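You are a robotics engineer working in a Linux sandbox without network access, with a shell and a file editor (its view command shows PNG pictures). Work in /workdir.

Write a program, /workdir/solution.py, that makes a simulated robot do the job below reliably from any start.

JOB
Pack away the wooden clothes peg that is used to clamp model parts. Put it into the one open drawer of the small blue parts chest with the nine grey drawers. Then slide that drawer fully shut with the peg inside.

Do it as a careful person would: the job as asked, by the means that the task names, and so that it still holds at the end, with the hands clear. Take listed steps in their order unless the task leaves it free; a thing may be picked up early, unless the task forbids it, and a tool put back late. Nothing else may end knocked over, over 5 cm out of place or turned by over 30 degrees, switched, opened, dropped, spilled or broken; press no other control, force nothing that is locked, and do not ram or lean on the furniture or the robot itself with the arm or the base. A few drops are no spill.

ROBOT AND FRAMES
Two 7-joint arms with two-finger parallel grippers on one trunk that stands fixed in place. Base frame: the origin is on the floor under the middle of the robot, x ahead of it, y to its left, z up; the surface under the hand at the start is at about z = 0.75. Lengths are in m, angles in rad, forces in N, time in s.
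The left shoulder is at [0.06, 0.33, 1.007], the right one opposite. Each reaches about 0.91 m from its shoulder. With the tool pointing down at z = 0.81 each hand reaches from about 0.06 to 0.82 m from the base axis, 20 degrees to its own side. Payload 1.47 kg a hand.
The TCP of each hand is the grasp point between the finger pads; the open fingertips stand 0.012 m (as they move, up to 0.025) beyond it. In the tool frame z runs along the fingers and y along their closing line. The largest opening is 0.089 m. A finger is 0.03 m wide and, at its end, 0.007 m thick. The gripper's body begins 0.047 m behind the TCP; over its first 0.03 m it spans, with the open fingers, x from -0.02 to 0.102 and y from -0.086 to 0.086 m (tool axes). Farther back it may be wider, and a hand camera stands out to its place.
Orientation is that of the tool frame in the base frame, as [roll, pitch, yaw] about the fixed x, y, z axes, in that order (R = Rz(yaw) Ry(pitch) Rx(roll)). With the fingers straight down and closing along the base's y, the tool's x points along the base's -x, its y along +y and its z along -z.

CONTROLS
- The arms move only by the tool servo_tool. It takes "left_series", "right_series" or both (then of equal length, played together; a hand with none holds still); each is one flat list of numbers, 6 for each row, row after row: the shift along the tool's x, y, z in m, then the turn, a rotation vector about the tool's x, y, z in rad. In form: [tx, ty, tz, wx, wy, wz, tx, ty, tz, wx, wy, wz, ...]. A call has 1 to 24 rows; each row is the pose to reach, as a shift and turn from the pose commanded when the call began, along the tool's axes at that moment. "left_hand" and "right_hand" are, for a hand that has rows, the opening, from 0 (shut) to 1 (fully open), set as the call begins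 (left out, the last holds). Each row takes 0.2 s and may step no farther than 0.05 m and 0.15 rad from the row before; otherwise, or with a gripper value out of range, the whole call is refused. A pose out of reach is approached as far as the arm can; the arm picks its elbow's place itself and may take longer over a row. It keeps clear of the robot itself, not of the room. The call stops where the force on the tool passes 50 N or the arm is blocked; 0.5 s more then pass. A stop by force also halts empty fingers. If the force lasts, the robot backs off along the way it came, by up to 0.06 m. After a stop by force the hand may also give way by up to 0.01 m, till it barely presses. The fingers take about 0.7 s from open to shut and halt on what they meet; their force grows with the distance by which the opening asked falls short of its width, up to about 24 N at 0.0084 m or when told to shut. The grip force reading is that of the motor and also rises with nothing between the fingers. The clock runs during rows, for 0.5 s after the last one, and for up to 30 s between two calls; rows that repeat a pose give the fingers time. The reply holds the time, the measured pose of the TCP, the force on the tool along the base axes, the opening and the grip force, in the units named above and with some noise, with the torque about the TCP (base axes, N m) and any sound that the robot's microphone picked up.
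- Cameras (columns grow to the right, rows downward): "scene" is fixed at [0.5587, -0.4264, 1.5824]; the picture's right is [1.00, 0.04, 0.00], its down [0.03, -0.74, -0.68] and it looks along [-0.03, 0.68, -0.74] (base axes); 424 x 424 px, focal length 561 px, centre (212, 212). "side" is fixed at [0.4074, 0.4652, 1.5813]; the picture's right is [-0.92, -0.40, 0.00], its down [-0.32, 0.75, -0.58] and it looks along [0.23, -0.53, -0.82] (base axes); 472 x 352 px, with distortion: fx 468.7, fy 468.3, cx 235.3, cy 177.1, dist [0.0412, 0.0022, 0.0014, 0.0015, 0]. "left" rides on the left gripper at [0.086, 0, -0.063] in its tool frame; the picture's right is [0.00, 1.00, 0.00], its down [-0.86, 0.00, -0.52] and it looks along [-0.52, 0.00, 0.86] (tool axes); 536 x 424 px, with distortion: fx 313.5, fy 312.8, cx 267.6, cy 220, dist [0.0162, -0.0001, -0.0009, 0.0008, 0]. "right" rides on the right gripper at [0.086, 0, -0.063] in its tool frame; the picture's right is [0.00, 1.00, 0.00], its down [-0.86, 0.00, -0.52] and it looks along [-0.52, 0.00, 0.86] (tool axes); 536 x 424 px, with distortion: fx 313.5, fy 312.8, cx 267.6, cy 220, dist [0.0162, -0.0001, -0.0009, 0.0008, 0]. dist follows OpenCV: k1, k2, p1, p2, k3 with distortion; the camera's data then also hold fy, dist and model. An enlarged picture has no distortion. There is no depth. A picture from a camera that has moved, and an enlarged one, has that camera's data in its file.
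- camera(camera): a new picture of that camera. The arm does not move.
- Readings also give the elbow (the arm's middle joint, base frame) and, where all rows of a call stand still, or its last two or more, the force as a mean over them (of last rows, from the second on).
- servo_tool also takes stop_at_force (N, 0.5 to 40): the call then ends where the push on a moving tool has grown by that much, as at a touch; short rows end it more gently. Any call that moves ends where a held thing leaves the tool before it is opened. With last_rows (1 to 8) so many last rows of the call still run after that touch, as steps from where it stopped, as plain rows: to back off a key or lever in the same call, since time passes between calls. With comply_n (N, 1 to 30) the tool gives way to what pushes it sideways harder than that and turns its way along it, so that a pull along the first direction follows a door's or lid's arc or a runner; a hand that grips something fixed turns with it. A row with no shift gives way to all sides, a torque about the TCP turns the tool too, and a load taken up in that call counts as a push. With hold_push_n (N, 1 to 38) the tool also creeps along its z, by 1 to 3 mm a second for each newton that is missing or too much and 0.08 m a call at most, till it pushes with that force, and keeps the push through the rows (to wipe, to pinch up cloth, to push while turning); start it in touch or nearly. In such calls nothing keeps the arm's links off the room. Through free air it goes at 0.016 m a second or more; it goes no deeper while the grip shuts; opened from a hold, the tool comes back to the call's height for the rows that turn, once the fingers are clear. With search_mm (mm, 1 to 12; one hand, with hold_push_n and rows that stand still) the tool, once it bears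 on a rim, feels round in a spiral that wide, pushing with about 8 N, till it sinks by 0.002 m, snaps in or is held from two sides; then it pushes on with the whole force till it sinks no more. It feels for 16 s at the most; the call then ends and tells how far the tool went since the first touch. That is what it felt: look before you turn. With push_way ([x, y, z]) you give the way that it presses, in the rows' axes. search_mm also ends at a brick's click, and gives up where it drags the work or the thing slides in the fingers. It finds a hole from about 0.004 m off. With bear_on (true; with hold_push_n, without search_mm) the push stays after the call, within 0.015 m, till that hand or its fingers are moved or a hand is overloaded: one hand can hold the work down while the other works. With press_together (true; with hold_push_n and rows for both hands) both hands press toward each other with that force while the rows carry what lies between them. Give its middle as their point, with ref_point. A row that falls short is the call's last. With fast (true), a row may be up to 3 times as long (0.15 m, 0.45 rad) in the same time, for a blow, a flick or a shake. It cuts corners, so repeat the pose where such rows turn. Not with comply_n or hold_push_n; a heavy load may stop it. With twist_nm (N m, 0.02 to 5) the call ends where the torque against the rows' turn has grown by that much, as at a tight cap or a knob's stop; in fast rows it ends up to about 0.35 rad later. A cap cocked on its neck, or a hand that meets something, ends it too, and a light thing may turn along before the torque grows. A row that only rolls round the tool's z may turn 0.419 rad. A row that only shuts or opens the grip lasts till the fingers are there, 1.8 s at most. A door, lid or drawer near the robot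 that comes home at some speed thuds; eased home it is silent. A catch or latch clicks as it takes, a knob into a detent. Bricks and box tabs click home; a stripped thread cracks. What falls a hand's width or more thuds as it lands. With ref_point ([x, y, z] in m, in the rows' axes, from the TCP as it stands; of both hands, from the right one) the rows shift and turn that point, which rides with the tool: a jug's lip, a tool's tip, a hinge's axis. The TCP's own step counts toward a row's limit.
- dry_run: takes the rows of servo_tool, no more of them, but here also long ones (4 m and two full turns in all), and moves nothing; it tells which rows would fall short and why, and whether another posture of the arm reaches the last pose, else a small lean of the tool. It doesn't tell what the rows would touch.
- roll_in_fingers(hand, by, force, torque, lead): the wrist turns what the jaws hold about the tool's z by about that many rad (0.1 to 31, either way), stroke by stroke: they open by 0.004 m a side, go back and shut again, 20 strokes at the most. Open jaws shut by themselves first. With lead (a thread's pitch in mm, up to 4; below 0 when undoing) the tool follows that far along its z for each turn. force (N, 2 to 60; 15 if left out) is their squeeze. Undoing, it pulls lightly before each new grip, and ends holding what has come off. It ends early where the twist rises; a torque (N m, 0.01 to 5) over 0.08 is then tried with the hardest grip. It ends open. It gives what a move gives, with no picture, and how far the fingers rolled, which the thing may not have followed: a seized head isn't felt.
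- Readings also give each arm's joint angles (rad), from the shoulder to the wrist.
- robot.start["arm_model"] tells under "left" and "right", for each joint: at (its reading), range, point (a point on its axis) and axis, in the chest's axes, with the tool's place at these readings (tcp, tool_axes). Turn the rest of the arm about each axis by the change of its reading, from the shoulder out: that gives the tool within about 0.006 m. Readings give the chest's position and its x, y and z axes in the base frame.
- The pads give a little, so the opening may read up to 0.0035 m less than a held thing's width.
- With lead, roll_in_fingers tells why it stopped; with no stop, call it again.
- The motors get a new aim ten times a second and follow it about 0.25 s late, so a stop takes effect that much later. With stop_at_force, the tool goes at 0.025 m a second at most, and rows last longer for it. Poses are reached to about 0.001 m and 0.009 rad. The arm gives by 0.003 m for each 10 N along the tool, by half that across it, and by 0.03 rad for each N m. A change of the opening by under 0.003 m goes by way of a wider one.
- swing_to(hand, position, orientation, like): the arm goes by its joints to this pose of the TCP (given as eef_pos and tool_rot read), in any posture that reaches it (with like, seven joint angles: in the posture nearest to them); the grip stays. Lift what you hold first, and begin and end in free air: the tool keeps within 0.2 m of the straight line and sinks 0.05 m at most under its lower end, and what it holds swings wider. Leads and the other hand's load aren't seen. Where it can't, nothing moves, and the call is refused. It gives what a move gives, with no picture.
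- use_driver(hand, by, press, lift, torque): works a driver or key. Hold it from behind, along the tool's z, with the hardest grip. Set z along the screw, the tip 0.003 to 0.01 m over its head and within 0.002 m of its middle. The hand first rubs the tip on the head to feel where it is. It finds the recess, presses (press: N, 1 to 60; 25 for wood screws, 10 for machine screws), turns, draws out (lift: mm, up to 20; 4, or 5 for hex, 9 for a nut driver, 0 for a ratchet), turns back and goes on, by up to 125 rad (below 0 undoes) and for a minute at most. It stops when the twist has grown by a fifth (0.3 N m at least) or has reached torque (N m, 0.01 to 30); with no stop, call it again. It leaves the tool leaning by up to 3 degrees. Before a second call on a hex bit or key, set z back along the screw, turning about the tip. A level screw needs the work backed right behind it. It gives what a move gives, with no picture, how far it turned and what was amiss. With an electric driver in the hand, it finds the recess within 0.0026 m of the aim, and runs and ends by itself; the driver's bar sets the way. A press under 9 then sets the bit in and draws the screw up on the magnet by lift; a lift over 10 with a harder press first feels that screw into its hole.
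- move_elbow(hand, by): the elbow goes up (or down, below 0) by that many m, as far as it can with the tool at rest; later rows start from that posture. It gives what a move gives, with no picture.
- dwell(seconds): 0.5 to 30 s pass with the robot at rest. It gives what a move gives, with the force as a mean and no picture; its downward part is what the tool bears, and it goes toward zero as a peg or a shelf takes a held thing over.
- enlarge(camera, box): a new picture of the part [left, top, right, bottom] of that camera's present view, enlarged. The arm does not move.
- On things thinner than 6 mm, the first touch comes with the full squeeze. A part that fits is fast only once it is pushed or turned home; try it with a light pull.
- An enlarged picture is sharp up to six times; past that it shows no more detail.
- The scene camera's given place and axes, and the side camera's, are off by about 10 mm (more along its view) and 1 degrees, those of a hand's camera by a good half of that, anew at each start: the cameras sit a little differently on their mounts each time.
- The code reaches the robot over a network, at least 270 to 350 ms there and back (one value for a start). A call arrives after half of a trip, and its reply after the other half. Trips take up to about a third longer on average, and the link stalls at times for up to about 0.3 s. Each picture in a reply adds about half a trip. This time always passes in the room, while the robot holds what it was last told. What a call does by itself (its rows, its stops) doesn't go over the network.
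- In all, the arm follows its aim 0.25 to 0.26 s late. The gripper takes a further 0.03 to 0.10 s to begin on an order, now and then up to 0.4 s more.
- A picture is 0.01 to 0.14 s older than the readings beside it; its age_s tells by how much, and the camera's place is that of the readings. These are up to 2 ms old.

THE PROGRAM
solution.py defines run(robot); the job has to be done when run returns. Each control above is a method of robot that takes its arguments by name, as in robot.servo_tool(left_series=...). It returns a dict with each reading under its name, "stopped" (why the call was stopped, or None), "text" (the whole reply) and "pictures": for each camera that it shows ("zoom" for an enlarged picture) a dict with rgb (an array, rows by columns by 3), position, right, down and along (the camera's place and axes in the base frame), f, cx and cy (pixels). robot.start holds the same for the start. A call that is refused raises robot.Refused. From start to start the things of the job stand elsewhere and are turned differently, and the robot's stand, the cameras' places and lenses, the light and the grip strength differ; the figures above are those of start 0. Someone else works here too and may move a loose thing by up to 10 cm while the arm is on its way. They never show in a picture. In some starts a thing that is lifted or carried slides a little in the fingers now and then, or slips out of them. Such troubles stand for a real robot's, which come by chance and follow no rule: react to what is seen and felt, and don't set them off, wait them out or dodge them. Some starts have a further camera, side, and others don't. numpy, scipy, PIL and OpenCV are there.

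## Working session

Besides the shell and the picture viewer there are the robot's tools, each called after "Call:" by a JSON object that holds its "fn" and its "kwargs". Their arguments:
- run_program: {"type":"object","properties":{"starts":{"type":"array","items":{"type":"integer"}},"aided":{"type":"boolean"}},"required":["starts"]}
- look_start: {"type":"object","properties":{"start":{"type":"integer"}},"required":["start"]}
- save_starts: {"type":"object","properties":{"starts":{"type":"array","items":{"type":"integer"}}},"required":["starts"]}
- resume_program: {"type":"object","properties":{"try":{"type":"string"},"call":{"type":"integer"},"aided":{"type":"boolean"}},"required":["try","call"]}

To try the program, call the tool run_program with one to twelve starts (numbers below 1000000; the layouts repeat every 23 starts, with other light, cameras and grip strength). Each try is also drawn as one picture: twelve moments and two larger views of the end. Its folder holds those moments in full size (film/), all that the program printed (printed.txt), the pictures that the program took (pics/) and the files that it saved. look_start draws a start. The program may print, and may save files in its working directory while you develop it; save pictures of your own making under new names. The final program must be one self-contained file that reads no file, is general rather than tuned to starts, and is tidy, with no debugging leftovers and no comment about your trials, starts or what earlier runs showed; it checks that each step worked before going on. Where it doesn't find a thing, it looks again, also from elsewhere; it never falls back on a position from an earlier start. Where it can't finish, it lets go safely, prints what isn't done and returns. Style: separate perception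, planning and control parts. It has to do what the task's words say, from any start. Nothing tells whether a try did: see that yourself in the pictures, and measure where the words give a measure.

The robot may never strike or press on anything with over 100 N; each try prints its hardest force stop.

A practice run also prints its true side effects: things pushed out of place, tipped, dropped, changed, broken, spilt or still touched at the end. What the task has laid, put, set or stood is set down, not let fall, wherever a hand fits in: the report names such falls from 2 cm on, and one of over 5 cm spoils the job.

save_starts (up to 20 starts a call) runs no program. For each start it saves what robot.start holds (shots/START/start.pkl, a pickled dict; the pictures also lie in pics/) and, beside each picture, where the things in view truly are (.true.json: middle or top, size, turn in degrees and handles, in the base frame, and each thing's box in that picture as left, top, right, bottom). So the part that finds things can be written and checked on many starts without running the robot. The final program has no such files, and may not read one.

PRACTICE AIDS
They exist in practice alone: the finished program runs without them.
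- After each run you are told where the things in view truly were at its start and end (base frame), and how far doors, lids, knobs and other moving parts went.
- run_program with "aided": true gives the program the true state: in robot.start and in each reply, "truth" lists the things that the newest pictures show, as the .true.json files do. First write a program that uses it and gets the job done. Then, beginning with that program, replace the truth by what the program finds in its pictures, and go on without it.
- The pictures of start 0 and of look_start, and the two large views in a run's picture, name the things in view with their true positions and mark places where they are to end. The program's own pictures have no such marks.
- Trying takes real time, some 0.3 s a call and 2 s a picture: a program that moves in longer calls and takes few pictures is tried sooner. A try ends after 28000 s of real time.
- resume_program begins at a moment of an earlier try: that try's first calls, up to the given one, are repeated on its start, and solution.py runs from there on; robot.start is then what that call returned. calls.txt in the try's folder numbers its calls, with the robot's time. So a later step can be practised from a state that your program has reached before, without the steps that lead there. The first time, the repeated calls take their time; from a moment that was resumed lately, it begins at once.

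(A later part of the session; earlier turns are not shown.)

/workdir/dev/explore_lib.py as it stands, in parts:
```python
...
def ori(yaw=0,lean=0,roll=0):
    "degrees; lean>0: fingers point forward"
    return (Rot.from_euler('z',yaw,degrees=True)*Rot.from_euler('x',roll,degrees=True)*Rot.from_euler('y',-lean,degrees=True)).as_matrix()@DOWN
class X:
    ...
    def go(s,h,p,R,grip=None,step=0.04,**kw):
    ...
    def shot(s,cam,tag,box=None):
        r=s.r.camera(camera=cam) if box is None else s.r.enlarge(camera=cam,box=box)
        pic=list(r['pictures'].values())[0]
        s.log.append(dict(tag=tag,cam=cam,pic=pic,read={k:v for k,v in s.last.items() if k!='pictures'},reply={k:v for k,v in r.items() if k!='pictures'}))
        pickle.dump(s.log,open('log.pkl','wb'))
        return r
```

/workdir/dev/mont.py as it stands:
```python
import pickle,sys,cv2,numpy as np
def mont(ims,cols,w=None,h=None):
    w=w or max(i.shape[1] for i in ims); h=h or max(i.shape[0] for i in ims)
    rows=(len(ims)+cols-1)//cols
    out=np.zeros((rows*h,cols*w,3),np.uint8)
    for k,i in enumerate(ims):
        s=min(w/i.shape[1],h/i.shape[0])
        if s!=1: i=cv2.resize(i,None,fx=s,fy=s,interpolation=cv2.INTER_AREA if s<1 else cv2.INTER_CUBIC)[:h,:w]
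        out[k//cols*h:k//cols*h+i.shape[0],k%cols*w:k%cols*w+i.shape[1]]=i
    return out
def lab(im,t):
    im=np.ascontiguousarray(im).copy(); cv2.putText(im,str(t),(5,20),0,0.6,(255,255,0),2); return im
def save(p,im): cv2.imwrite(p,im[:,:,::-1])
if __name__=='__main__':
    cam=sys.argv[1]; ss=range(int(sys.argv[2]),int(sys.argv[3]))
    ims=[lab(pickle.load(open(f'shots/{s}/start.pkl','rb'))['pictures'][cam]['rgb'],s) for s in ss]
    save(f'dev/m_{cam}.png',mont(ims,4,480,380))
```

Call:
{"fn": "run_program", "kwargs": {"starts": [0], "aided": true}}

```text
start 0: the program ran to its end; ended at 35 s after 24 calls; force stops 0; side effects: none; picture: runs/003_start0/film.png
truly, at the start (base frame, m): clothes peg middle [0.646, 0.148, 0.755], turned -68.0 degrees; spares drawer middle [0.771, 0.063, 0.873], slid to 0.09 (shut 0.0, open 0.09); model altar middle [0.565, -0.16, 0.766], turned -118.0 degrees; model barrel middle [0.528, -0.262, 0.77], turned -90.0 degrees; model tower middle [0.655, -0.145, 0.788], turned -90.0 degrees
truly, at the end (base frame, m): clothes peg middle [0.646, 0.148, 0.755], turned -68.0 degrees; spares drawer middle [0.771, 0.063, 0.873], slid to 0.09 (shut 0.0, open 0.09); model altar middle [0.565, -0.16, 0.766], turned -118.0 degrees; model tower middle [0.655, -0.145, 0.788], turned -90.0 degrees; bottle cap middle [0.813, -0.046, 0.814], turned -74.0 degrees; sun yellow paint bottle middle [0.813, -0.046, 0.79], turned -74.0 degrees; work mat middle [0.595, -0.24, 0.751], turned -90.0 degrees; spare caps drawer middle [0.861, 0.063, 0.821], slid to 0.0 (shut 0.0, open 0.09); model wall middle [0.625, -0.238, 0.77], turned -66.0 degrees; mixing balls drawer middle [0.861, 0.145, 0.821], slid to 0.0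 (shut 0.0, open 0.09); bottle cap middle [0.545, -0.515, 0.808], turned -82.0 degrees; planks drawer middle [0.861, 0.145, 0.873], slid to 0.0 (shut 0.0, open 0.09); model barrel middle [0.528, -0.262, 0.77], turned -90.0 degrees; square bases drawer middle [0.861, 0.063, 0.769], slid to 0.0 (shut 0.0, open 0.09); bottle cap middle [0.813, -0.094, 0.814], turned -71.0 degrees; large bases drawer middle [0.861, 0.145, 0.769], slid to 0.0 (shut 0.0, open 0.09)
truly, parts that move: spares drawer slides from 0 (shut) to 90 (open) mm: 90 at the start, 90 to 90 on the way, 90 at the end; planks drawer slides from 0 (shut) to 90 (open) mm: 0 at the start, 0 to 0 on the way, 0 at the end; shields drawer slides from 0 (shut) to 90 (open) mm: 0 at the start, 0 to 0 on the way, 0 at the end; spare caps drawer slides from 0 (shut) to 90 (open) mm: 0 at the start, 0 to 0 on the way, 0 at the end; mixing balls drawer slides from 0 (shut) to 90 (open) mm: 0 at the start, 0 to 0 on the way, 0 at the end; square bases drawer slides from 0 (shut) to 90 (open) mm: 0 at the start, 0 to 0 on the way, 0 at the end; cork rocks drawer slides from 0 (shut) to 90 (open) mm: 0 at the start, 0 to 0 on the way, 0 at the end; large bases drawer slides from 0 (shut) to 90 (open) mm: 0 at the start, 0 to 0 on the way, 0 at the end
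os: [0.3595, -0.3611, 1.0789]
right_tool_rot: [-3.141, 0.0, -3.142]
right_contact_force: [-0.7, 0.9, -0.1]
right_mean force: [0.15, -0.53, 0.26]
right_wrist_torque: [0.0, 0.0, -0.01]
right_grip_width: 0.0887
right_finger_force: 0.1
right_joint angles: [0.719, -0.75, -0.541, 2.241, -0.358, 1.574, -2.838]
right_elbow: [-0.0489, -0.4603, 1.2512]
right joints allow a turn about the tool's z of: [6.283, -1.396]
chest position: [0.0, -0.0001, 1.0069]
chest axes: [[1.0, 0.0, 0.0], [0.0, 1.0, 0.0], [0.0, 0.0, 1.0]]
left go [0.45 0.1  1.02] err [-0.0011 -0.0001 -0.0017] 0.001 None [1.237, -0.112, -0.67, 1.988, -0.073, 1.243, -2.548] [0.0926, 0.3369, 1.3023] [0.2, 0.0, -0.4] 4.6 []
taken
1.99 times; it has an f, cx and cy of its own {'position': array([0.3624, 0.1   , 1.0819]), 'right': array([ 9.e-04,  1.e+00, -4.e-04]), 'down': array([ 8.562e-01, -6.000e-04,  5.166e-01]), 'along': array([ 5.166e-01, -7.000e-04, -8.562e-01]), 'f': 623.7, 'cx': 334.4, 'cy': 39.8, 'age_s': 0.028}
left go [0.52 0.1  1.  ] err [0.0005 0.0018 0.0022] 0.006 None [1.182, -0.099, -0.644, 2.124, -0.323, 0.822, -2.421] [0.0936, 0.3296, 1.3033] [0.0, 0.9, -0.4] 7.5 []
left go [0.62 0.08 0.98] err [ 0.0017 -0.0007 -0.0001] 0.006 None [1.108, 0.279, -0.696, 1.878, -0.024, 0.649, -2.663] [0.1439, 0.2361, 1.2762] [0.4, 0.1, -0.7] 9.9 []
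left go [0.6  0.12 0.92] err [-0.0002 -0.0002  0.    ] 0.004 None [1.524, 0.377, -1.22, 2.314, -0.654, -0.051, -2.009] [0.1139, 0.2081, 1.2737] [-0.4, -0.9, 0.9] 12.3 []
left go [0.6  0.25 0.98] err [-0.0022 -0.0016 -0.0003] 0.006 None [-1.363, 0.799, 1.686, 2.094, -0.874, 0.85, -3.06] [0.1561, 0.5189, 1.2155] [0.7, 0.0, 0.0] 17.6 []
left go [ 0.6  -0.08  0.98] err [ 0.0008  0.     -0.0022] 0.004 None [0.353, 0.838, 0.84, 1.058, -1.026, 1.518, -1.429] [0.2722, 0.209, 1.1757] [0.4, 1.2, 0.0] 21.4 []
left go [0.5  0.1  1.05] err [-0.0001  0.0007  0.0043] 0.004 None [-0.393, -0.574, 0.812, 2.505, -1.365, 0.103, -1.274] [-0.0488, 0.2436, 1.2748] [-0.6, 0.2, -0.1] 24.7 []
left go [0.5  0.1  1.15] err [ 0.0012  0.0006 -0.0003] 0.005 None [-0.382, -0.719, 0.801, 2.407, -1.957, 0.215, -0.648] [-0.0808, 0.2317, 1.2524] [0.5, 1.2, -0.3] 27.2 []
left go [0.5 0.1 1. ] err [-0.0011  0.0011 -0.0019] 0.002 None [0.281, -0.215, 0.264, 2.344, -0.389, 0.588, -2.311] [0.0437, 0.3212, 1.3049] [-0.8, -0.4, 0.0] 30.6 []
left go [0.5  0.1  0.83] err [ 0.0015 -0.0026 -0.0015] 0.003 None [0.265, 0.295, 0.227, 2.103, -0.098, 0.757, -2.585] [0.186, 0.2812, 1.2716] [0.4, -1.2, -0.7] 32.9 []
```

```bash
cd /workdir; ls runs/003_start0 runs/003_start0/pics; head -30 runs/003_start0/printed.txt; cat > dev/t.py <<'E'
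import pickle,sys
sys.path.insert(0,'dev')
from mont import *
L=pickle.load(open('runs/003_start0/log.pkl','rb'))
save('dev/a.png',mont([lab(l['pic']['rgb'],l['tag']) for l in L[:9]],3))
save('dev/b.png',mont([lab(l['pic']['rgb'],l['tag']) for l in L[9:]],2,600,500))
for l in L: print(l['tag'],l['pic']['rgb'].shape,l['pic']['f'],l['pic']['age_s'],list(l['reply']))
for t in L[5]['reply'].get('truth',[]): print(t)
E
python3 dev/t.py
```

```text
runs/003_start0:
calls.txt
film
film.png
log.pkl
pics
printed.txt
solution.py

runs/003_start0/pics:
000_left.json
000_left.png
000_right.json
000_right.png
000_scene.json
000_scene.png
000_side.json
000_side.png
003_left.json
003_left.png
004_zoom.json
004_zoom.png
007_left.json
007_left.png
009_left.json
009_left.png
012_left.json
012_left.png
015_left.json
015_left.png
017_left.json
017_left.png
020_left.json
020_left.png
022_left.json
022_left.png
026_scene.json
026_scene.png
027_side.json
027_side.png
028_zoom.json
028_zoom.png
029_zoom.json
029_zoom.png
right go [ 0.36 -0.36  1.08] err [-0.0005 -0.0011 -0.0011] 0.001 None [0.719, -0.75, -0.541, 2.241, -0.358, 1.574, -2.838] [-0.0489, -0.4603, 1.2512] [-0.7, 0.9, -0.1] 2.5 []
clock: 2.5
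left_eef_pos: [0.3586, 0.1576, 1.1212]
left_tool_rot: [-3.141, 0.0, 3.141]
left_contact_force: [0.0, 0.1, -0.3]
left_mean force: [-0.17, 0.19, -0.28]
left_wrist_torque: [0.01, -0.02, 0.0]
left_grip_width: 0.0888
left_finger_force: 0.0
left_joint angles: [1.208, -0.51, -0.489, 2.009, -0.23, 1.592, -2.372]
left_elbow: [0.0447, 0.4382, 1.2871]
right_eef_pos: [0.3595, -0.3611, 1.0789]
right_tool_rot: [-3.141, 0.0, -3.142]
right_contact_force: [-0.7, 0.9, -0.1]
right_mean force: [0.15, -0.53, 0.26]
right_wrist_torque: [0.0, 0.0, -0.01]
right_grip_width: 0.0887
right_finger_force: 0.1
right_joint angles: [0.719, -0.75, -0.541, 2.241, -0.358, 1.574, -2.838]
right_elbow: [-0.0489, -0.4603, 1.2512]
right joints allow a turn about the tool's z of: [6.283, -1.396]
chest position: [0.0, -0.0001, 1.0069]
chest axes: [[1.0, 0.0, 0.0], [0.0, 1.0, 0.0], [0.0, 0.0, 1.0]]
left go [0.45 0.1  1.02] err [-0.0011 -0.0001 -0.0017] 0.001 None [1.237, -0.112, -0.67, 1.988, -0.073, 1.243, -2.548] [0.0926, 0.3369, 1.3023] [0.2, 0.0, -0.4] 4.6 []
taken
1.99 times; it has an f, cx and cy of its own {'position': array([0.3624, 0.1   , 1.0819]), 'right': array([ 9.e-04,  1.e+00, -4.e-04]), 'down': array([ 8.562e-01, -6.000e-04,  5.166e-01]), 'along': array([ 5.166e-01, -7.000e-04, -8.562e-01]), 'f': 623.7, 'cx': 334.4, 'cy': 39.8, 'age_s': 0.028}
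left go [0.52 0.1  1.  ] err [0.0005 0.0018 0.0022] 0.006 None [1.182, -0.099, -0.644, 2.124, -0.323, 0.822, -2.421] [0.0936, 0.3296, 1.3033] [0.0, 0.9, -0.4] 7.5 []
left go [0.62 0.08 0.98] err [ 0.0017 -0.0007 -0.0001] 0.006 None [1.108, 0.279, -0.696, 1.878, -0.024, 0.649, -2.663] [0.1439, 0.2361, 1.2762] [0.4, 0.1, -0.7] 9.9 []
left go [0.6  0.12 0.92] err [-0.0002 -0.0002  0.    ] 0.004 None [1.524, 0.377, -1.22, 2.314, -0.654, -0.051, -2.009] [0.1139, 0.2081, 1.2737] [-0.4, -0.9, 0.9] 12.3 []
left go [0.6  0.25 0.98] err [-0.0022 -0.0016 -0.0003] 0.006 None [-1.363, 0.799, 1.686, 2.094, -0.874, 0.85, -3.06] [0.1561, 0.5189, 1.2155] [0.7, 0.0, 0.0] 17.6 []
a (424, 536, 3) 313.5 0.044 ['stopped', 'text', 'taken', 'truth']
a_zoom (421, 536, 3) 623.7 0.028 ['stopped', 'text', '1.99 times; it has an f, cx and cy of its own', 'truth']
v0 (424, 536, 3) 313.5 0.047 ['stopped', 'text', 'taken', 'truth']
v1 (424, 536, 3) 313.5 0.022 ['stopped', 'text', 'taken', 'truth']
v2 (424, 536, 3) 313.5 0.048 ['stopped', 'text', 'taken', 'truth']
v3 (424, 536, 3) 313.5 0.047 ['stopped', 'text', 'taken', 'truth']
v4 (424, 536, 3) 313.5 0.019 ['stopped', 'text', 'taken', 'truth']
v5 (424, 536, 3) 313.5 0.029 ['stopped', 'text', 'taken', 'truth']
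v6 (424, 536, 3) 313.5 0.018 ['stopped', 'text', 'taken', 'truth']
sc (424, 424, 3) 561.3 0.089 ['stopped', 'text', 'taken', 'truth']
sd (352, 472, 3) 468.7 0.079 ['stopped', 'text', 'taken', 'truth']
scz (424, 424, 3) 1189.9 0.06 ['stopped', 'text', '2.12 times; it has an f, cx and cy of its own', 'truth']
sdz (351, 472, 3) 866.9 0.067 ['stopped', 'text', '1.85 times; it has an f, cx and cy of its own', 'truth']
{'name': 'clothes peg', 'centre': [0.646, 0.148, 0.755], 'size': [0.072, 0.012, 0.01], 'yaw': -68.0, 'tilt': 0, 'foot_top_z': [0.75, 0.76]}
{'name': 'spares drawer', 'centre': [0.771, 0.063, 0.873], 'handles': [[0.696, 0.063, 0.876]], 'moves': 'slides', 'axis': [-1.0, 0.0, 0.0], 'now': 0.09, 'shut_open': [0.0, 0.09]}
{'name': 'shields drawer', 'centre': [0.861, 0.227, 0.873], 'handles': [[0.786, 0.227, 0.876]], 'moves': 'slides', 'axis': [-1.0, 0.0, 0.0], 'now': 0.0, 'shut_open': [0.0, 0.09]}
{'name': 'planks drawer', 'centre': [0.861, 0.145, 0.873], 'handles': [[0.786, 0.145, 0.876]], 'moves': 'slides', 'axis': [-1.0, 0.0, 0.0], 'now': 0.0, 'shut_open': [0.0, 0.09]}
{'name': 'cork rocks drawer', 'centre': [0.861, 0.227, 0.821], 'handles': [[0.786, 0.227, 0.824]], 'moves': 'slides', 'axis': [-1.0, 0.0, 0.0], 'now': 0.0, 'shut_open': [0.0, 0.09]}
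{'name': 'mixing balls drawer', 'centre': [0.861, 0.145, 0.821], 'handles': [[0.786, 0.145, 0.824]], 'moves': 'slides', 'axis': [-1.0, 0.0, 0.0], 'now': 0.0, 'shut_open': [0.0, 0.09]}
{'name': 'cork rock', 'centre': [0.88, 0.23, 0.82], 'size': [0.03, 0.022, 0.018], 'yaw': -92.0, 'tilt': 0, 'foot_top_z': [0.811, 0.829]}
{'name': 'small parts chest', 'centre': [0.866, 0.145, 0.83], 'size': [0.25, 0.134, 0.16], 'yaw': -90.0, 'tilt': 0, 'foot_top_z': [0.75, 0.91]}
{'name': 'small bases drawer', 'centre': [0.861, 0.227, 0.769], 'handles': [[0.786, 0.227, 0.772]], 'moves': 'slides', 'axis': [-1.0, 0.0, 0.0], 'now': 0.0, 'shut_open': [0.0, 0.09]}
{'name': 'mixing ball tin lid', 'centre': [0.887, 0.145, 0.814], 'size': [0.04, 0.04, 0.007], 'yaw': -82.0, 'tilt': 0, 'foot_top_z': [0.811, 0.818]}
{'name': 'spray can', 'centre': [0.766, 0.259, 1.299], 'size': [0.066, 0.066, 0.179], 'yaw': -102.0, 'tilt': 0, 'foot_top_z': [1.21, 1.389]}
{'name': 'large bases drawer', 'centre': [0.861, 0.145, 0.769], 'handles': [[0.786, 0.145, 0.772]], 'moves': 'slides', 'axis': [-1.0, 0.0, 0.0], 'now': 0.0, 'shut_open': [0.0, 0.09]}
{'name': 'small round base', 'centre': [0.88, 0.227, 0.761], 'size': [0.025, 0.025, 0.004], 'yaw': -77.0, 'tilt': 0, 'foot_top_z': [0.759, 0.762]}
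{'name': 'spare caps drawer', 'centre': [0.861, 0.063, 0.821], 'handles': [[0.786, 0.063, 0.824]], 'moves': 'slides', 'axis': [-1.0, 0.0, 0.0], 'now': 0.0, 'shut_open': [0.0, 0.09]}
{'name': 'bottle cap', 'centre': [0.545, -0.515, 0.808], 'size': [0.02, 0.02, 0.028], 'yaw': -82.0, 'tilt': 0, 'foot_top_z': [0.794, 0.822]}
{'name': 'model barrel', 'centre': [0.528, -0.262, 0.77], 'size': [0.032, 0.032, 0.034], 'yaw': -90.0, 'tilt': 0, 'foot_top_z': [0.753, 0.786]}
```

View /workdir/dev/a.png

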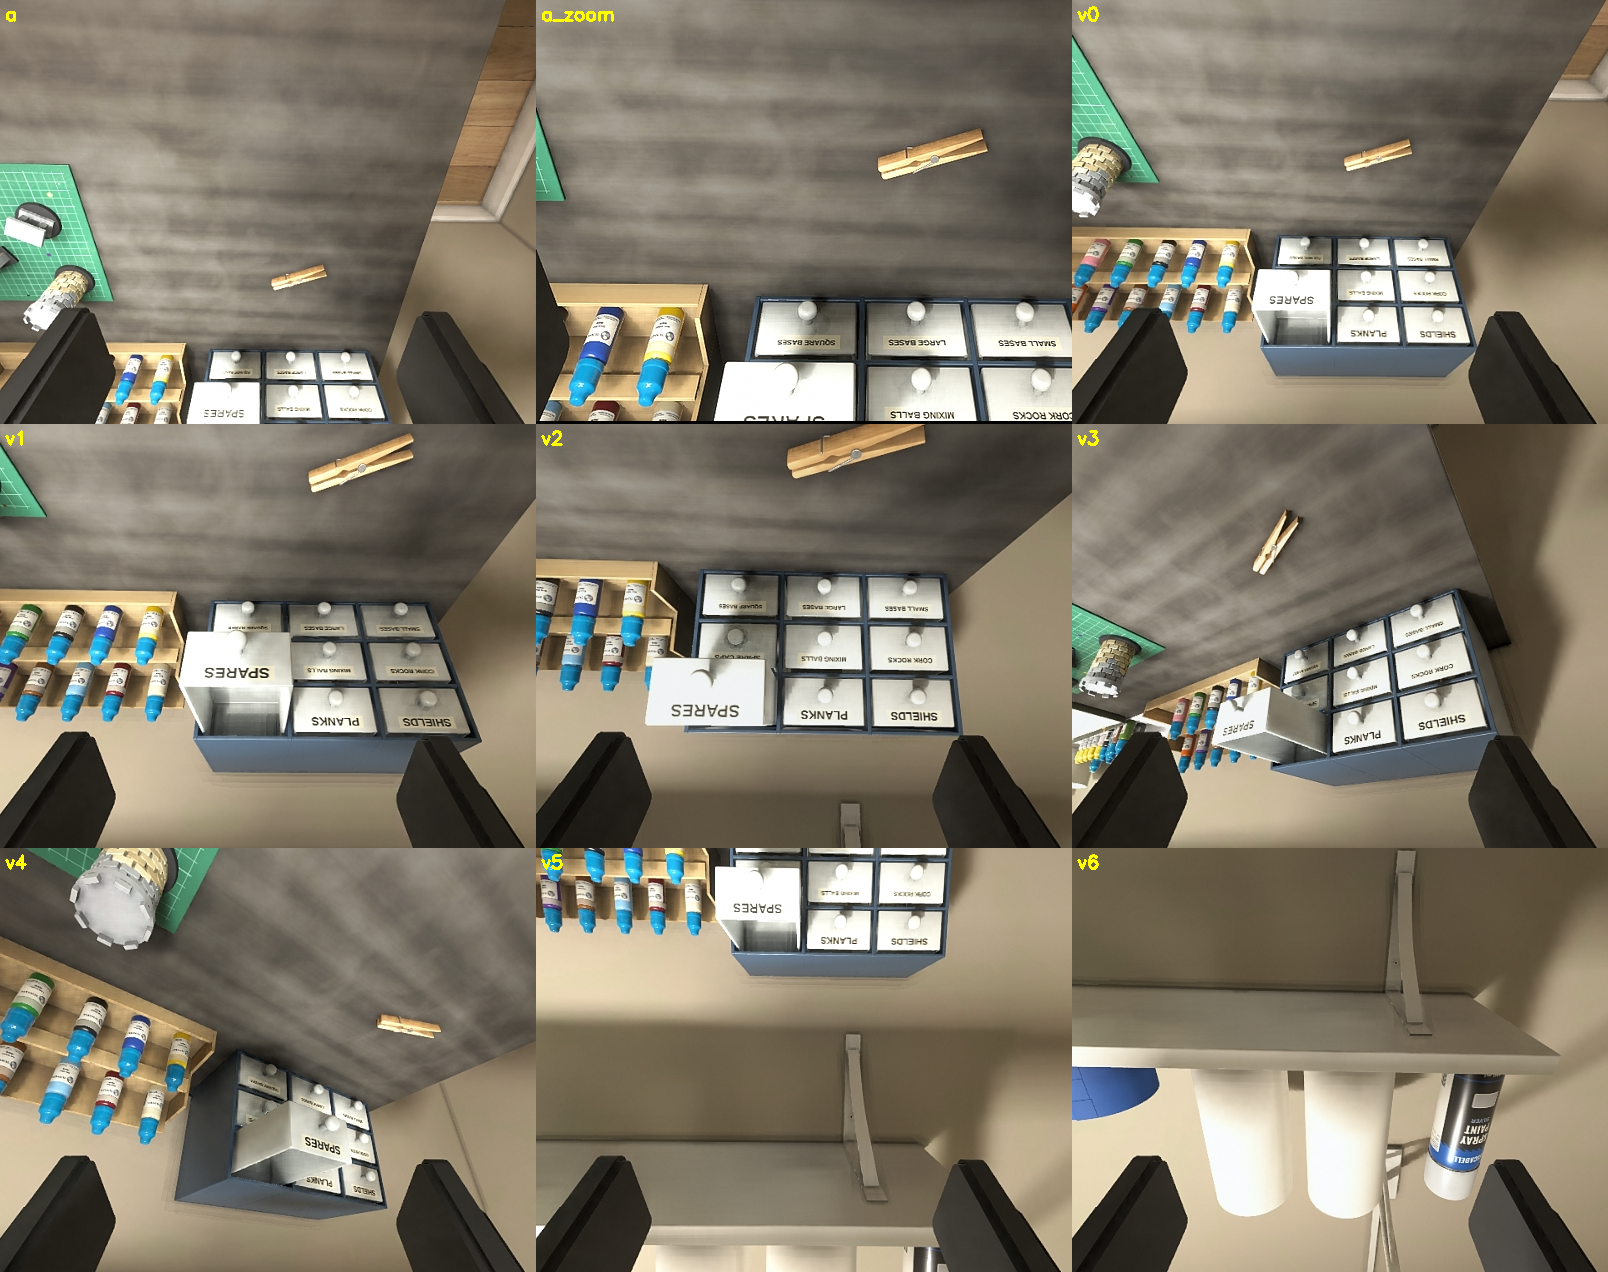

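View /workdir/dev/b.png

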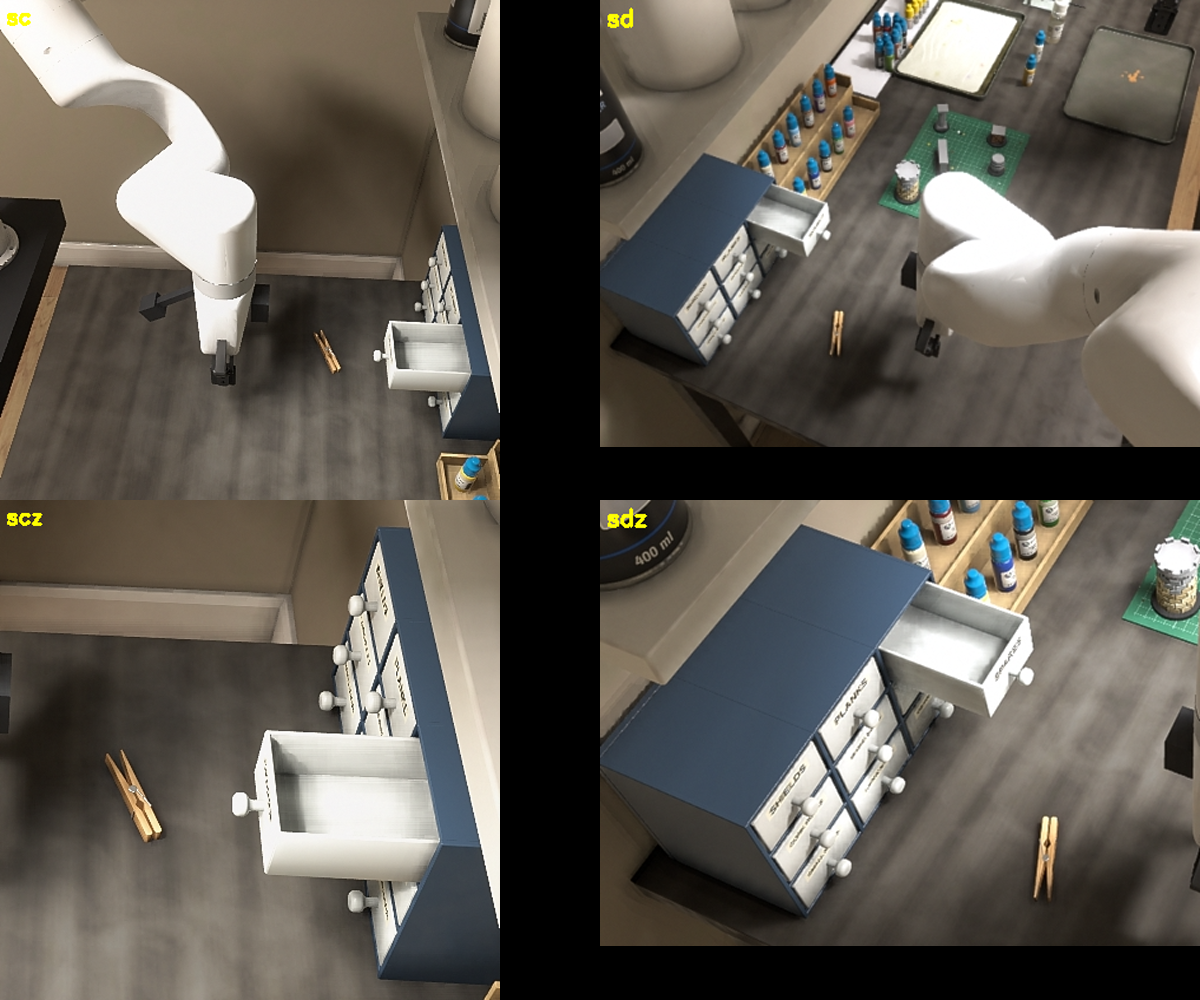

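```bash
cd /workdir; cat dev/explore_lib.py > solution.py; cat >> solution.py <<'E'
def run(robot):
    x=X(robot)
    x.go('right',[0.25,-0.50,1.0],ori())
    c=robot.start['pictures']['scene']
    al,dn,rt=c['along'],c['down'],c['right']
    R=np.array([-rt,al,dn]).T
    R=Rot.from_matrix(R).as_matrix(); print(np.linalg.det(np.array([-rt,al,dn]).T))
    p=c['position']+al*0.78+dn*0.06-rt*0.02
    print(p)
    x.go('left',p,R)
    def box(half,up):
        return [212-half-14,212+43-up-half,212+half-14,212+43-up+half]
    x.shot('scene','xz_all',box(150,105))
    x.shot('scene','xz1',box(80,45))
    x.go('left',p,R,grip=0.3); x.last=robot.dwell(seconds=1); print(x.last['left_grip_width'])
    x.shot('scene','xz.3',box(80,45))
    R2=R@Rot.from_euler('z',90,degrees=True).as_matrix()
    x.go('left',p,R2)
    x.shot('scene','yz_all',box(150,105))
    for g in (0.0,0.15,0.3,0.45,1.0):
        x.go('left',p,R2,grip=g); x.last=robot.dwell(seconds=1); print(g,x.last['left_grip_width'],x.last['left_finger_force'])
        x.shot('scene','yz%g'%g,box(80,45)); x.shot('left','h%g'%g)
E
```

```text
(no output)
```

Call:
{"fn": "run_program", "kwargs": {"starts": [0], "aided": true}}

```text
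start 0: the program ran to its end; ended at 37 s after 29 calls; force stops 0; side effects: none; picture: runs/004_start0/film.png
truly, at the start (base frame, m): clothes peg middle [0.646, 0.148, 0.755], turned -68.0 degrees; spares drawer middle [0.771, 0.063, 0.873], slid to 0.09 (shut 0.0, open 0.09); model altar middle [0.565, -0.16, 0.766], turned -118.0 degrees; model barrel middle [0.528, -0.262, 0.77], turned -90.0 degrees; model tower middle [0.655, -0.145, 0.788], turned -90.0 degrees
truly, at the end (base frame, m): clothes peg middle [0.646, 0.148, 0.755], turned -68.0 degrees; spares drawer middle [0.771, 0.063, 0.873], slid to 0.09 (shut 0.0, open 0.09); palette lid middle [0.35, -0.6, 0.756], turned -90.0 degrees; model altar middle [0.565, -0.16, 0.766], turned -118.0 degrees; model tower middle [0.655, -0.145, 0.788], turned -90.0 degrees; bottle cap middle [0.813, -0.046, 0.814], turned -74.0 degrees; bottle cap middle [0.545, -0.515, 0.808], turned -82.0 degrees; sun yellow paint bottle middle [0.813, -0.046, 0.79], turned -74.0 degrees; bottle cap middle [0.813, -0.094, 0.814], turned -71.0 degrees; model wall middle [0.625, -0.238, 0.77], turned -66.0 degrees; bottle cap middle [0.55, -0.595, 0.808], turned -75.0 degrees; planks drawer middle [0.861, 0.145, 0.873], slid to 0.0 (shut 0.0, open 0.09); light flesh paint bottle middle [0.545, -0.515, 0.784], turned -82.0 degrees; bottle cap middle [0.535, -0.675, 0.84], turned -96.0 degrees; model barrel middle [0.528, -0.262, 0.77], turned -90.0 degrees; work mat middle [0.595, -0.24, 0.751], turned -90.0 degrees
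truly, parts that move: spares drawer slides from 0 (shut) to 90 (open) mm: 90 at the start, 90 to 90 on the way, 90 at the end; planks drawer slides from 0 (shut) to 90 (open) mm: 0 at the start, 0 to 0 on the way, 0 at the end; spare caps drawer slides from 0 (shut) to 90 (open) mm: 0 at the start, 0 to 0 on the way, 0 at the end
right go [ 0.25 -0.5   1.  ] err [-0.0009 -0.0001  0.0004] 0.001 None [0.712, -1.445, -0.754, 2.496, -0.805, 1.913, -2.882] [-0.1339, -0.5443, 1.0802] [-0.7, 0.9, -0.1] 3.3 []
1.0000536845949999
[0.517994 0.05513  0.966842]
left go [0.518 0.055 0.967] err [ 0.0009 -0.0002 -0.0005] 0.003 None [2.054, -0.618, -1.602, 2.21, 0.257, 0.565, -2.962] [0.186, 0.4552, 1.2463] [0.0, -0.8, -0.3] 5.9 []
left go [0.518 0.055 0.967] err [0.0002 0.0005 0.0006] 0.007 None [2.047, -0.639, -1.593, 2.21, 0.218, 0.572, -2.939] [0.1866, 0.4623, 1.2425] [0.0, 0.9, -0.4] 8.4 []
0.0268
left go [0.518 0.055 0.967] err [-0.0017 -0.0007  0.0004] 0.444 None [2.29, -2.019, -1.112, 2.108, -1.452, 1.401, -3.063] [0.2743, 0.5055, 0.8998] [0.7, 0.2, -0.2] 13.7 []
left go [0.518 0.055 0.967] err [-0.0028 -0.0014  0.0006] 0.436 None [2.286, -2.018, -1.114, 2.117, -1.457, 1.398, -3.063] [0.2771, 0.5081, 0.8999] [-0.3, -0.8, 0.7] 15.5 []
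0.0 0.0 19.3
left go [0.518 0.055 0.967] err [-0.0028 -0.0013  0.0019] 0.437 None [2.288, -2.014, -1.112, 2.115, -1.456, 1.398, -3.061] [0.2751, 0.5061, 0.9014] [-0.2, -0.7, 0.1] 20.1 []
0.15 0.0141 0.0
left go [0.518 0.055 0.967] err [-0.0033 -0.0016  0.0023] 0.434 None [2.288, -2.009, -1.112, 2.117, -1.459, 1.398, -3.06] [0.2751, 0.5062, 0.9046] [0.7, 0.6, 0.2] 24.5 []
0.3 0.0267 0.1
left go [0.518 0.055 0.967] err [-0.0043 -0.0029  0.0022] 0.434 None [2.288, -2.009, -1.114, 2.121, -1.461, 1.396, -3.056] [0.2751, 0.5062, 0.9046] [0.0, 0.9, 0.5] 29.0 []
0.45 0.0399 0.2
left go [0.518 0.055 0.967] err [-0.0045 -0.0029  0.0024] 0.426 None [2.286, -2.009, -1.115, 2.126, -1.466, 1.393, -3.06] [0.2759, 0.5071, 0.9053] [-0.1, -0.5, 0.3] 33.5 []
1.0 0.0883 0.1
```

```bash
cd /workdir; sed -i "s/from_euler('z',90/from_euler('z',-90/" solution.py
```

```text
(no output)
```

Call:
{"fn": "run_program", "kwargs": {"starts": [0], "aided": true}}

```text
start 0: the program ran to its end; ended at 37 s after 29 calls; force stops 0; side effects: none; picture: runs/005_start0/film.png
truly, at the start (base frame, m): clothes peg middle [0.646, 0.148, 0.755], turned -68.0 degrees; spares drawer middle [0.771, 0.063, 0.873], slid to 0.09 (shut 0.0, open 0.09); model altar middle [0.565, -0.16, 0.766], turned -118.0 degrees; model barrel middle [0.528, -0.262, 0.77], turned -90.0 degrees; model tower middle [0.655, -0.145, 0.788], turned -90.0 degrees
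truly, at the end (base frame, m): clothes peg middle [0.646, 0.148, 0.755], turned -68.0 degrees; spares drawer middle [0.771, 0.063, 0.873], slid to 0.09 (shut 0.0, open 0.09); palette lid middle [0.35, -0.6, 0.756], turned -90.0 degrees; model altar middle [0.565, -0.16, 0.766], turned -118.0 degrees; model tower middle [0.655, -0.145, 0.788], turned -90.0 degrees; bottle cap middle [0.813, -0.046, 0.814], turned -74.0 degrees; bottle cap middle [0.545, -0.515, 0.808], turned -82.0 degrees; sun yellow paint bottle middle [0.813, -0.046, 0.79], turned -74.0 degrees; bottle cap middle [0.813, -0.094, 0.814], turned -71.0 degrees; planks drawer middle [0.861, 0.145, 0.873], slid to 0.0 (shut 0.0, open 0.09); bottle cap middle [0.55, -0.595, 0.808], turned -75.0 degrees; model wall middle [0.625, -0.238, 0.77], turned -66.0 degrees; bottle cap middle [0.535, -0.675, 0.84], turned -96.0 degrees; light flesh paint bottle middle [0.545, -0.515, 0.784], turned -82.0 degrees; spare caps drawer middle [0.861, 0.063, 0.821], slid to 0.0 (shut 0.0, open 0.09); work mat middle [0.595, -0.24, 0.751], turned -90.0 degrees
truly, parts that move: spares drawer slides from 0 (shut) to 90 (open) mm: 90 at the start, 90 to 90 on the way, 90 at the end; planks drawer slides from 0 (shut) to 90 (open) mm: 0 at the start, 0 to 0 on the way, 0 at the end; spare caps drawer slides from 0 (shut) to 90 (open) mm: 0 at the start, 0 to 0 on the way, 0 at the end
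right go [ 0.25 -0.5   1.  ] err [-0.0004 -0.0004  0.0001] 0.001 None [0.714, -1.445, -0.756, 2.496, -0.806, 1.911, -2.882] [-0.1339, -0.5443, 1.0812] [-0.7, 0.9, -0.1] 3.3 []
1.0000536845949999
[0.517994 0.05513  0.966842]
left go [0.518 0.055 0.967] err [ 0.001   0.0002 -0.001 ] 0.002 None [2.058, -0.618, -1.606, 2.208, 0.262, 0.571, -2.967] [0.186, 0.4552, 1.2463] [0.0, -0.8, -0.3] 6.0 []
left go [0.518 0.055 0.967] err [ 0.0005 -0.0004  0.001 ] 0.003 None [2.051, -0.635, -1.593, 2.21, 0.227, 0.569, -2.937] [0.1878, 0.4609, 1.2416] [0.8, 0.4, 0.2] 8.4 []
0.0273
left go [0.518 0.055 0.967] err [-0.0017  0.0005  0.0003] 0.004 None [2.089, -0.349, -1.689, 2.189, 0.684, 0.679, -1.686] [0.1563, 0.3965, 1.2788] [-0.3, 0.2, -0.4] 14.6 []
left go [0.518 0.055 0.967] err [0.0005 0.0007 0.0004] 0.006 None [2.101, -0.356, -1.702, 2.182, 0.675, 0.679, -1.682] [0.1601, 0.3977, 1.2821] [-0.3, -0.8, 0.7] 16.6 []
0.0 0.0002 19.6
left go [0.518 0.055 0.967] err [-0.0001 -0.0007 -0.0002] 0.007 None [2.119, -0.361, -1.717, 2.175, 0.663, 0.689, -1.674] [0.1643, 0.401, 1.2787] [0.4, 0.2, -0.3] 20.9 []
0.15 0.0138 0.0
left go [0.518 0.055 0.967] err [ 0.0004  0.0001 -0.0003] 0.004 None [2.105, -0.358, -1.703, 2.182, 0.674, 0.677, -1.681] [0.1578, 0.3986, 1.2787] [-0.1, 1.1, 0.1] 25.3 []
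0.3 0.027 0.1
left go [0.518 0.055 0.967] err [-0.0004  0.0003 -0.0001] 0.006 None [2.107, -0.361, -1.705, 2.18, 0.667, 0.682, -1.682] [0.1628, 0.3975, 1.2767] [-1.3, -0.7, 0.0] 29.8 []
0.45 0.0399 0.0
left go [0.518 0.055 0.967] err [-0.0001  0.0005  0.0006] 0.005 None [2.101, -0.358, -1.702, 2.18, 0.67, 0.682, -1.674] [0.1613, 0.398, 1.2792] [0.7, 0.3, 0.3] 34.1 []
1.0 0.0882 0.1
```

```bash
cd /workdir; cat > dev/t.py <<'E'
import pickle,sys
sys.path.insert(0,'dev')
from mont import *
from scipy.spatial.transform import Rotation as Rot
L=pickle.load(open('runs/005_start0/log.pkl','rb'))
ims=[]
for l in L:
    if l['cam']!='scene': continue
    p=l['pic'];r=l['read']
    T=np.array(r['left_eef_pos']);R=Rot.from_euler('xyz',r['left_tool_rot']).as_matrix()
    ax=0 if l['tag'].startswith('xz') else 1
    big='all' in l['tag']
    s=2000 if big else 4000
    a=np.arange(-300,300)/s; z=(np.arange(600)-(540 if big else 460))/s
    A,Z=np.meshgrid(a,z)
    P=T+A[...,None]*R[:,ax]+Z[...,None]*R[:,2]-p['position']
    u=p['cx']+p['f']*(P@p['right'])/(P@p['along']);v=p['cy']+p['f']*(P@p['down'])/(P@p['along'])
    im=cv2.remap(p['rgb'],u.astype('f4'),v.astype('f4'),cv2.INTER_CUBIC)
    im=(255*(im/255.)**0.6).astype('u1')
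    st=0.04 if big else 0.02
    for g in np.arange(-8,9)*st:
        k=int(300+g*s)
        if 0<=k<600: im[::3,k]=(255,0,0); cv2.putText(im,'%d'%round(g*1000),(k+2,595),0,0.4,(0,255,0))
        k=int((540 if big else 460)+g*s)
        if 0<=k<600: im[k,::3]=(255,0,0); cv2.putText(im,'%d'%round(g*1000),(2,k-2),0,0.4,(0,255,0))
    ims.append(lab(im,l['tag']))
save('dev/a.png',mont(ims,3))
save('dev/b.png',mont([lab(l['pic']['rgb'],l['tag']) for l in L if l['cam']=='left'],5,360,285))
E
python3 dev/t.py
```

```text
(no output)
```

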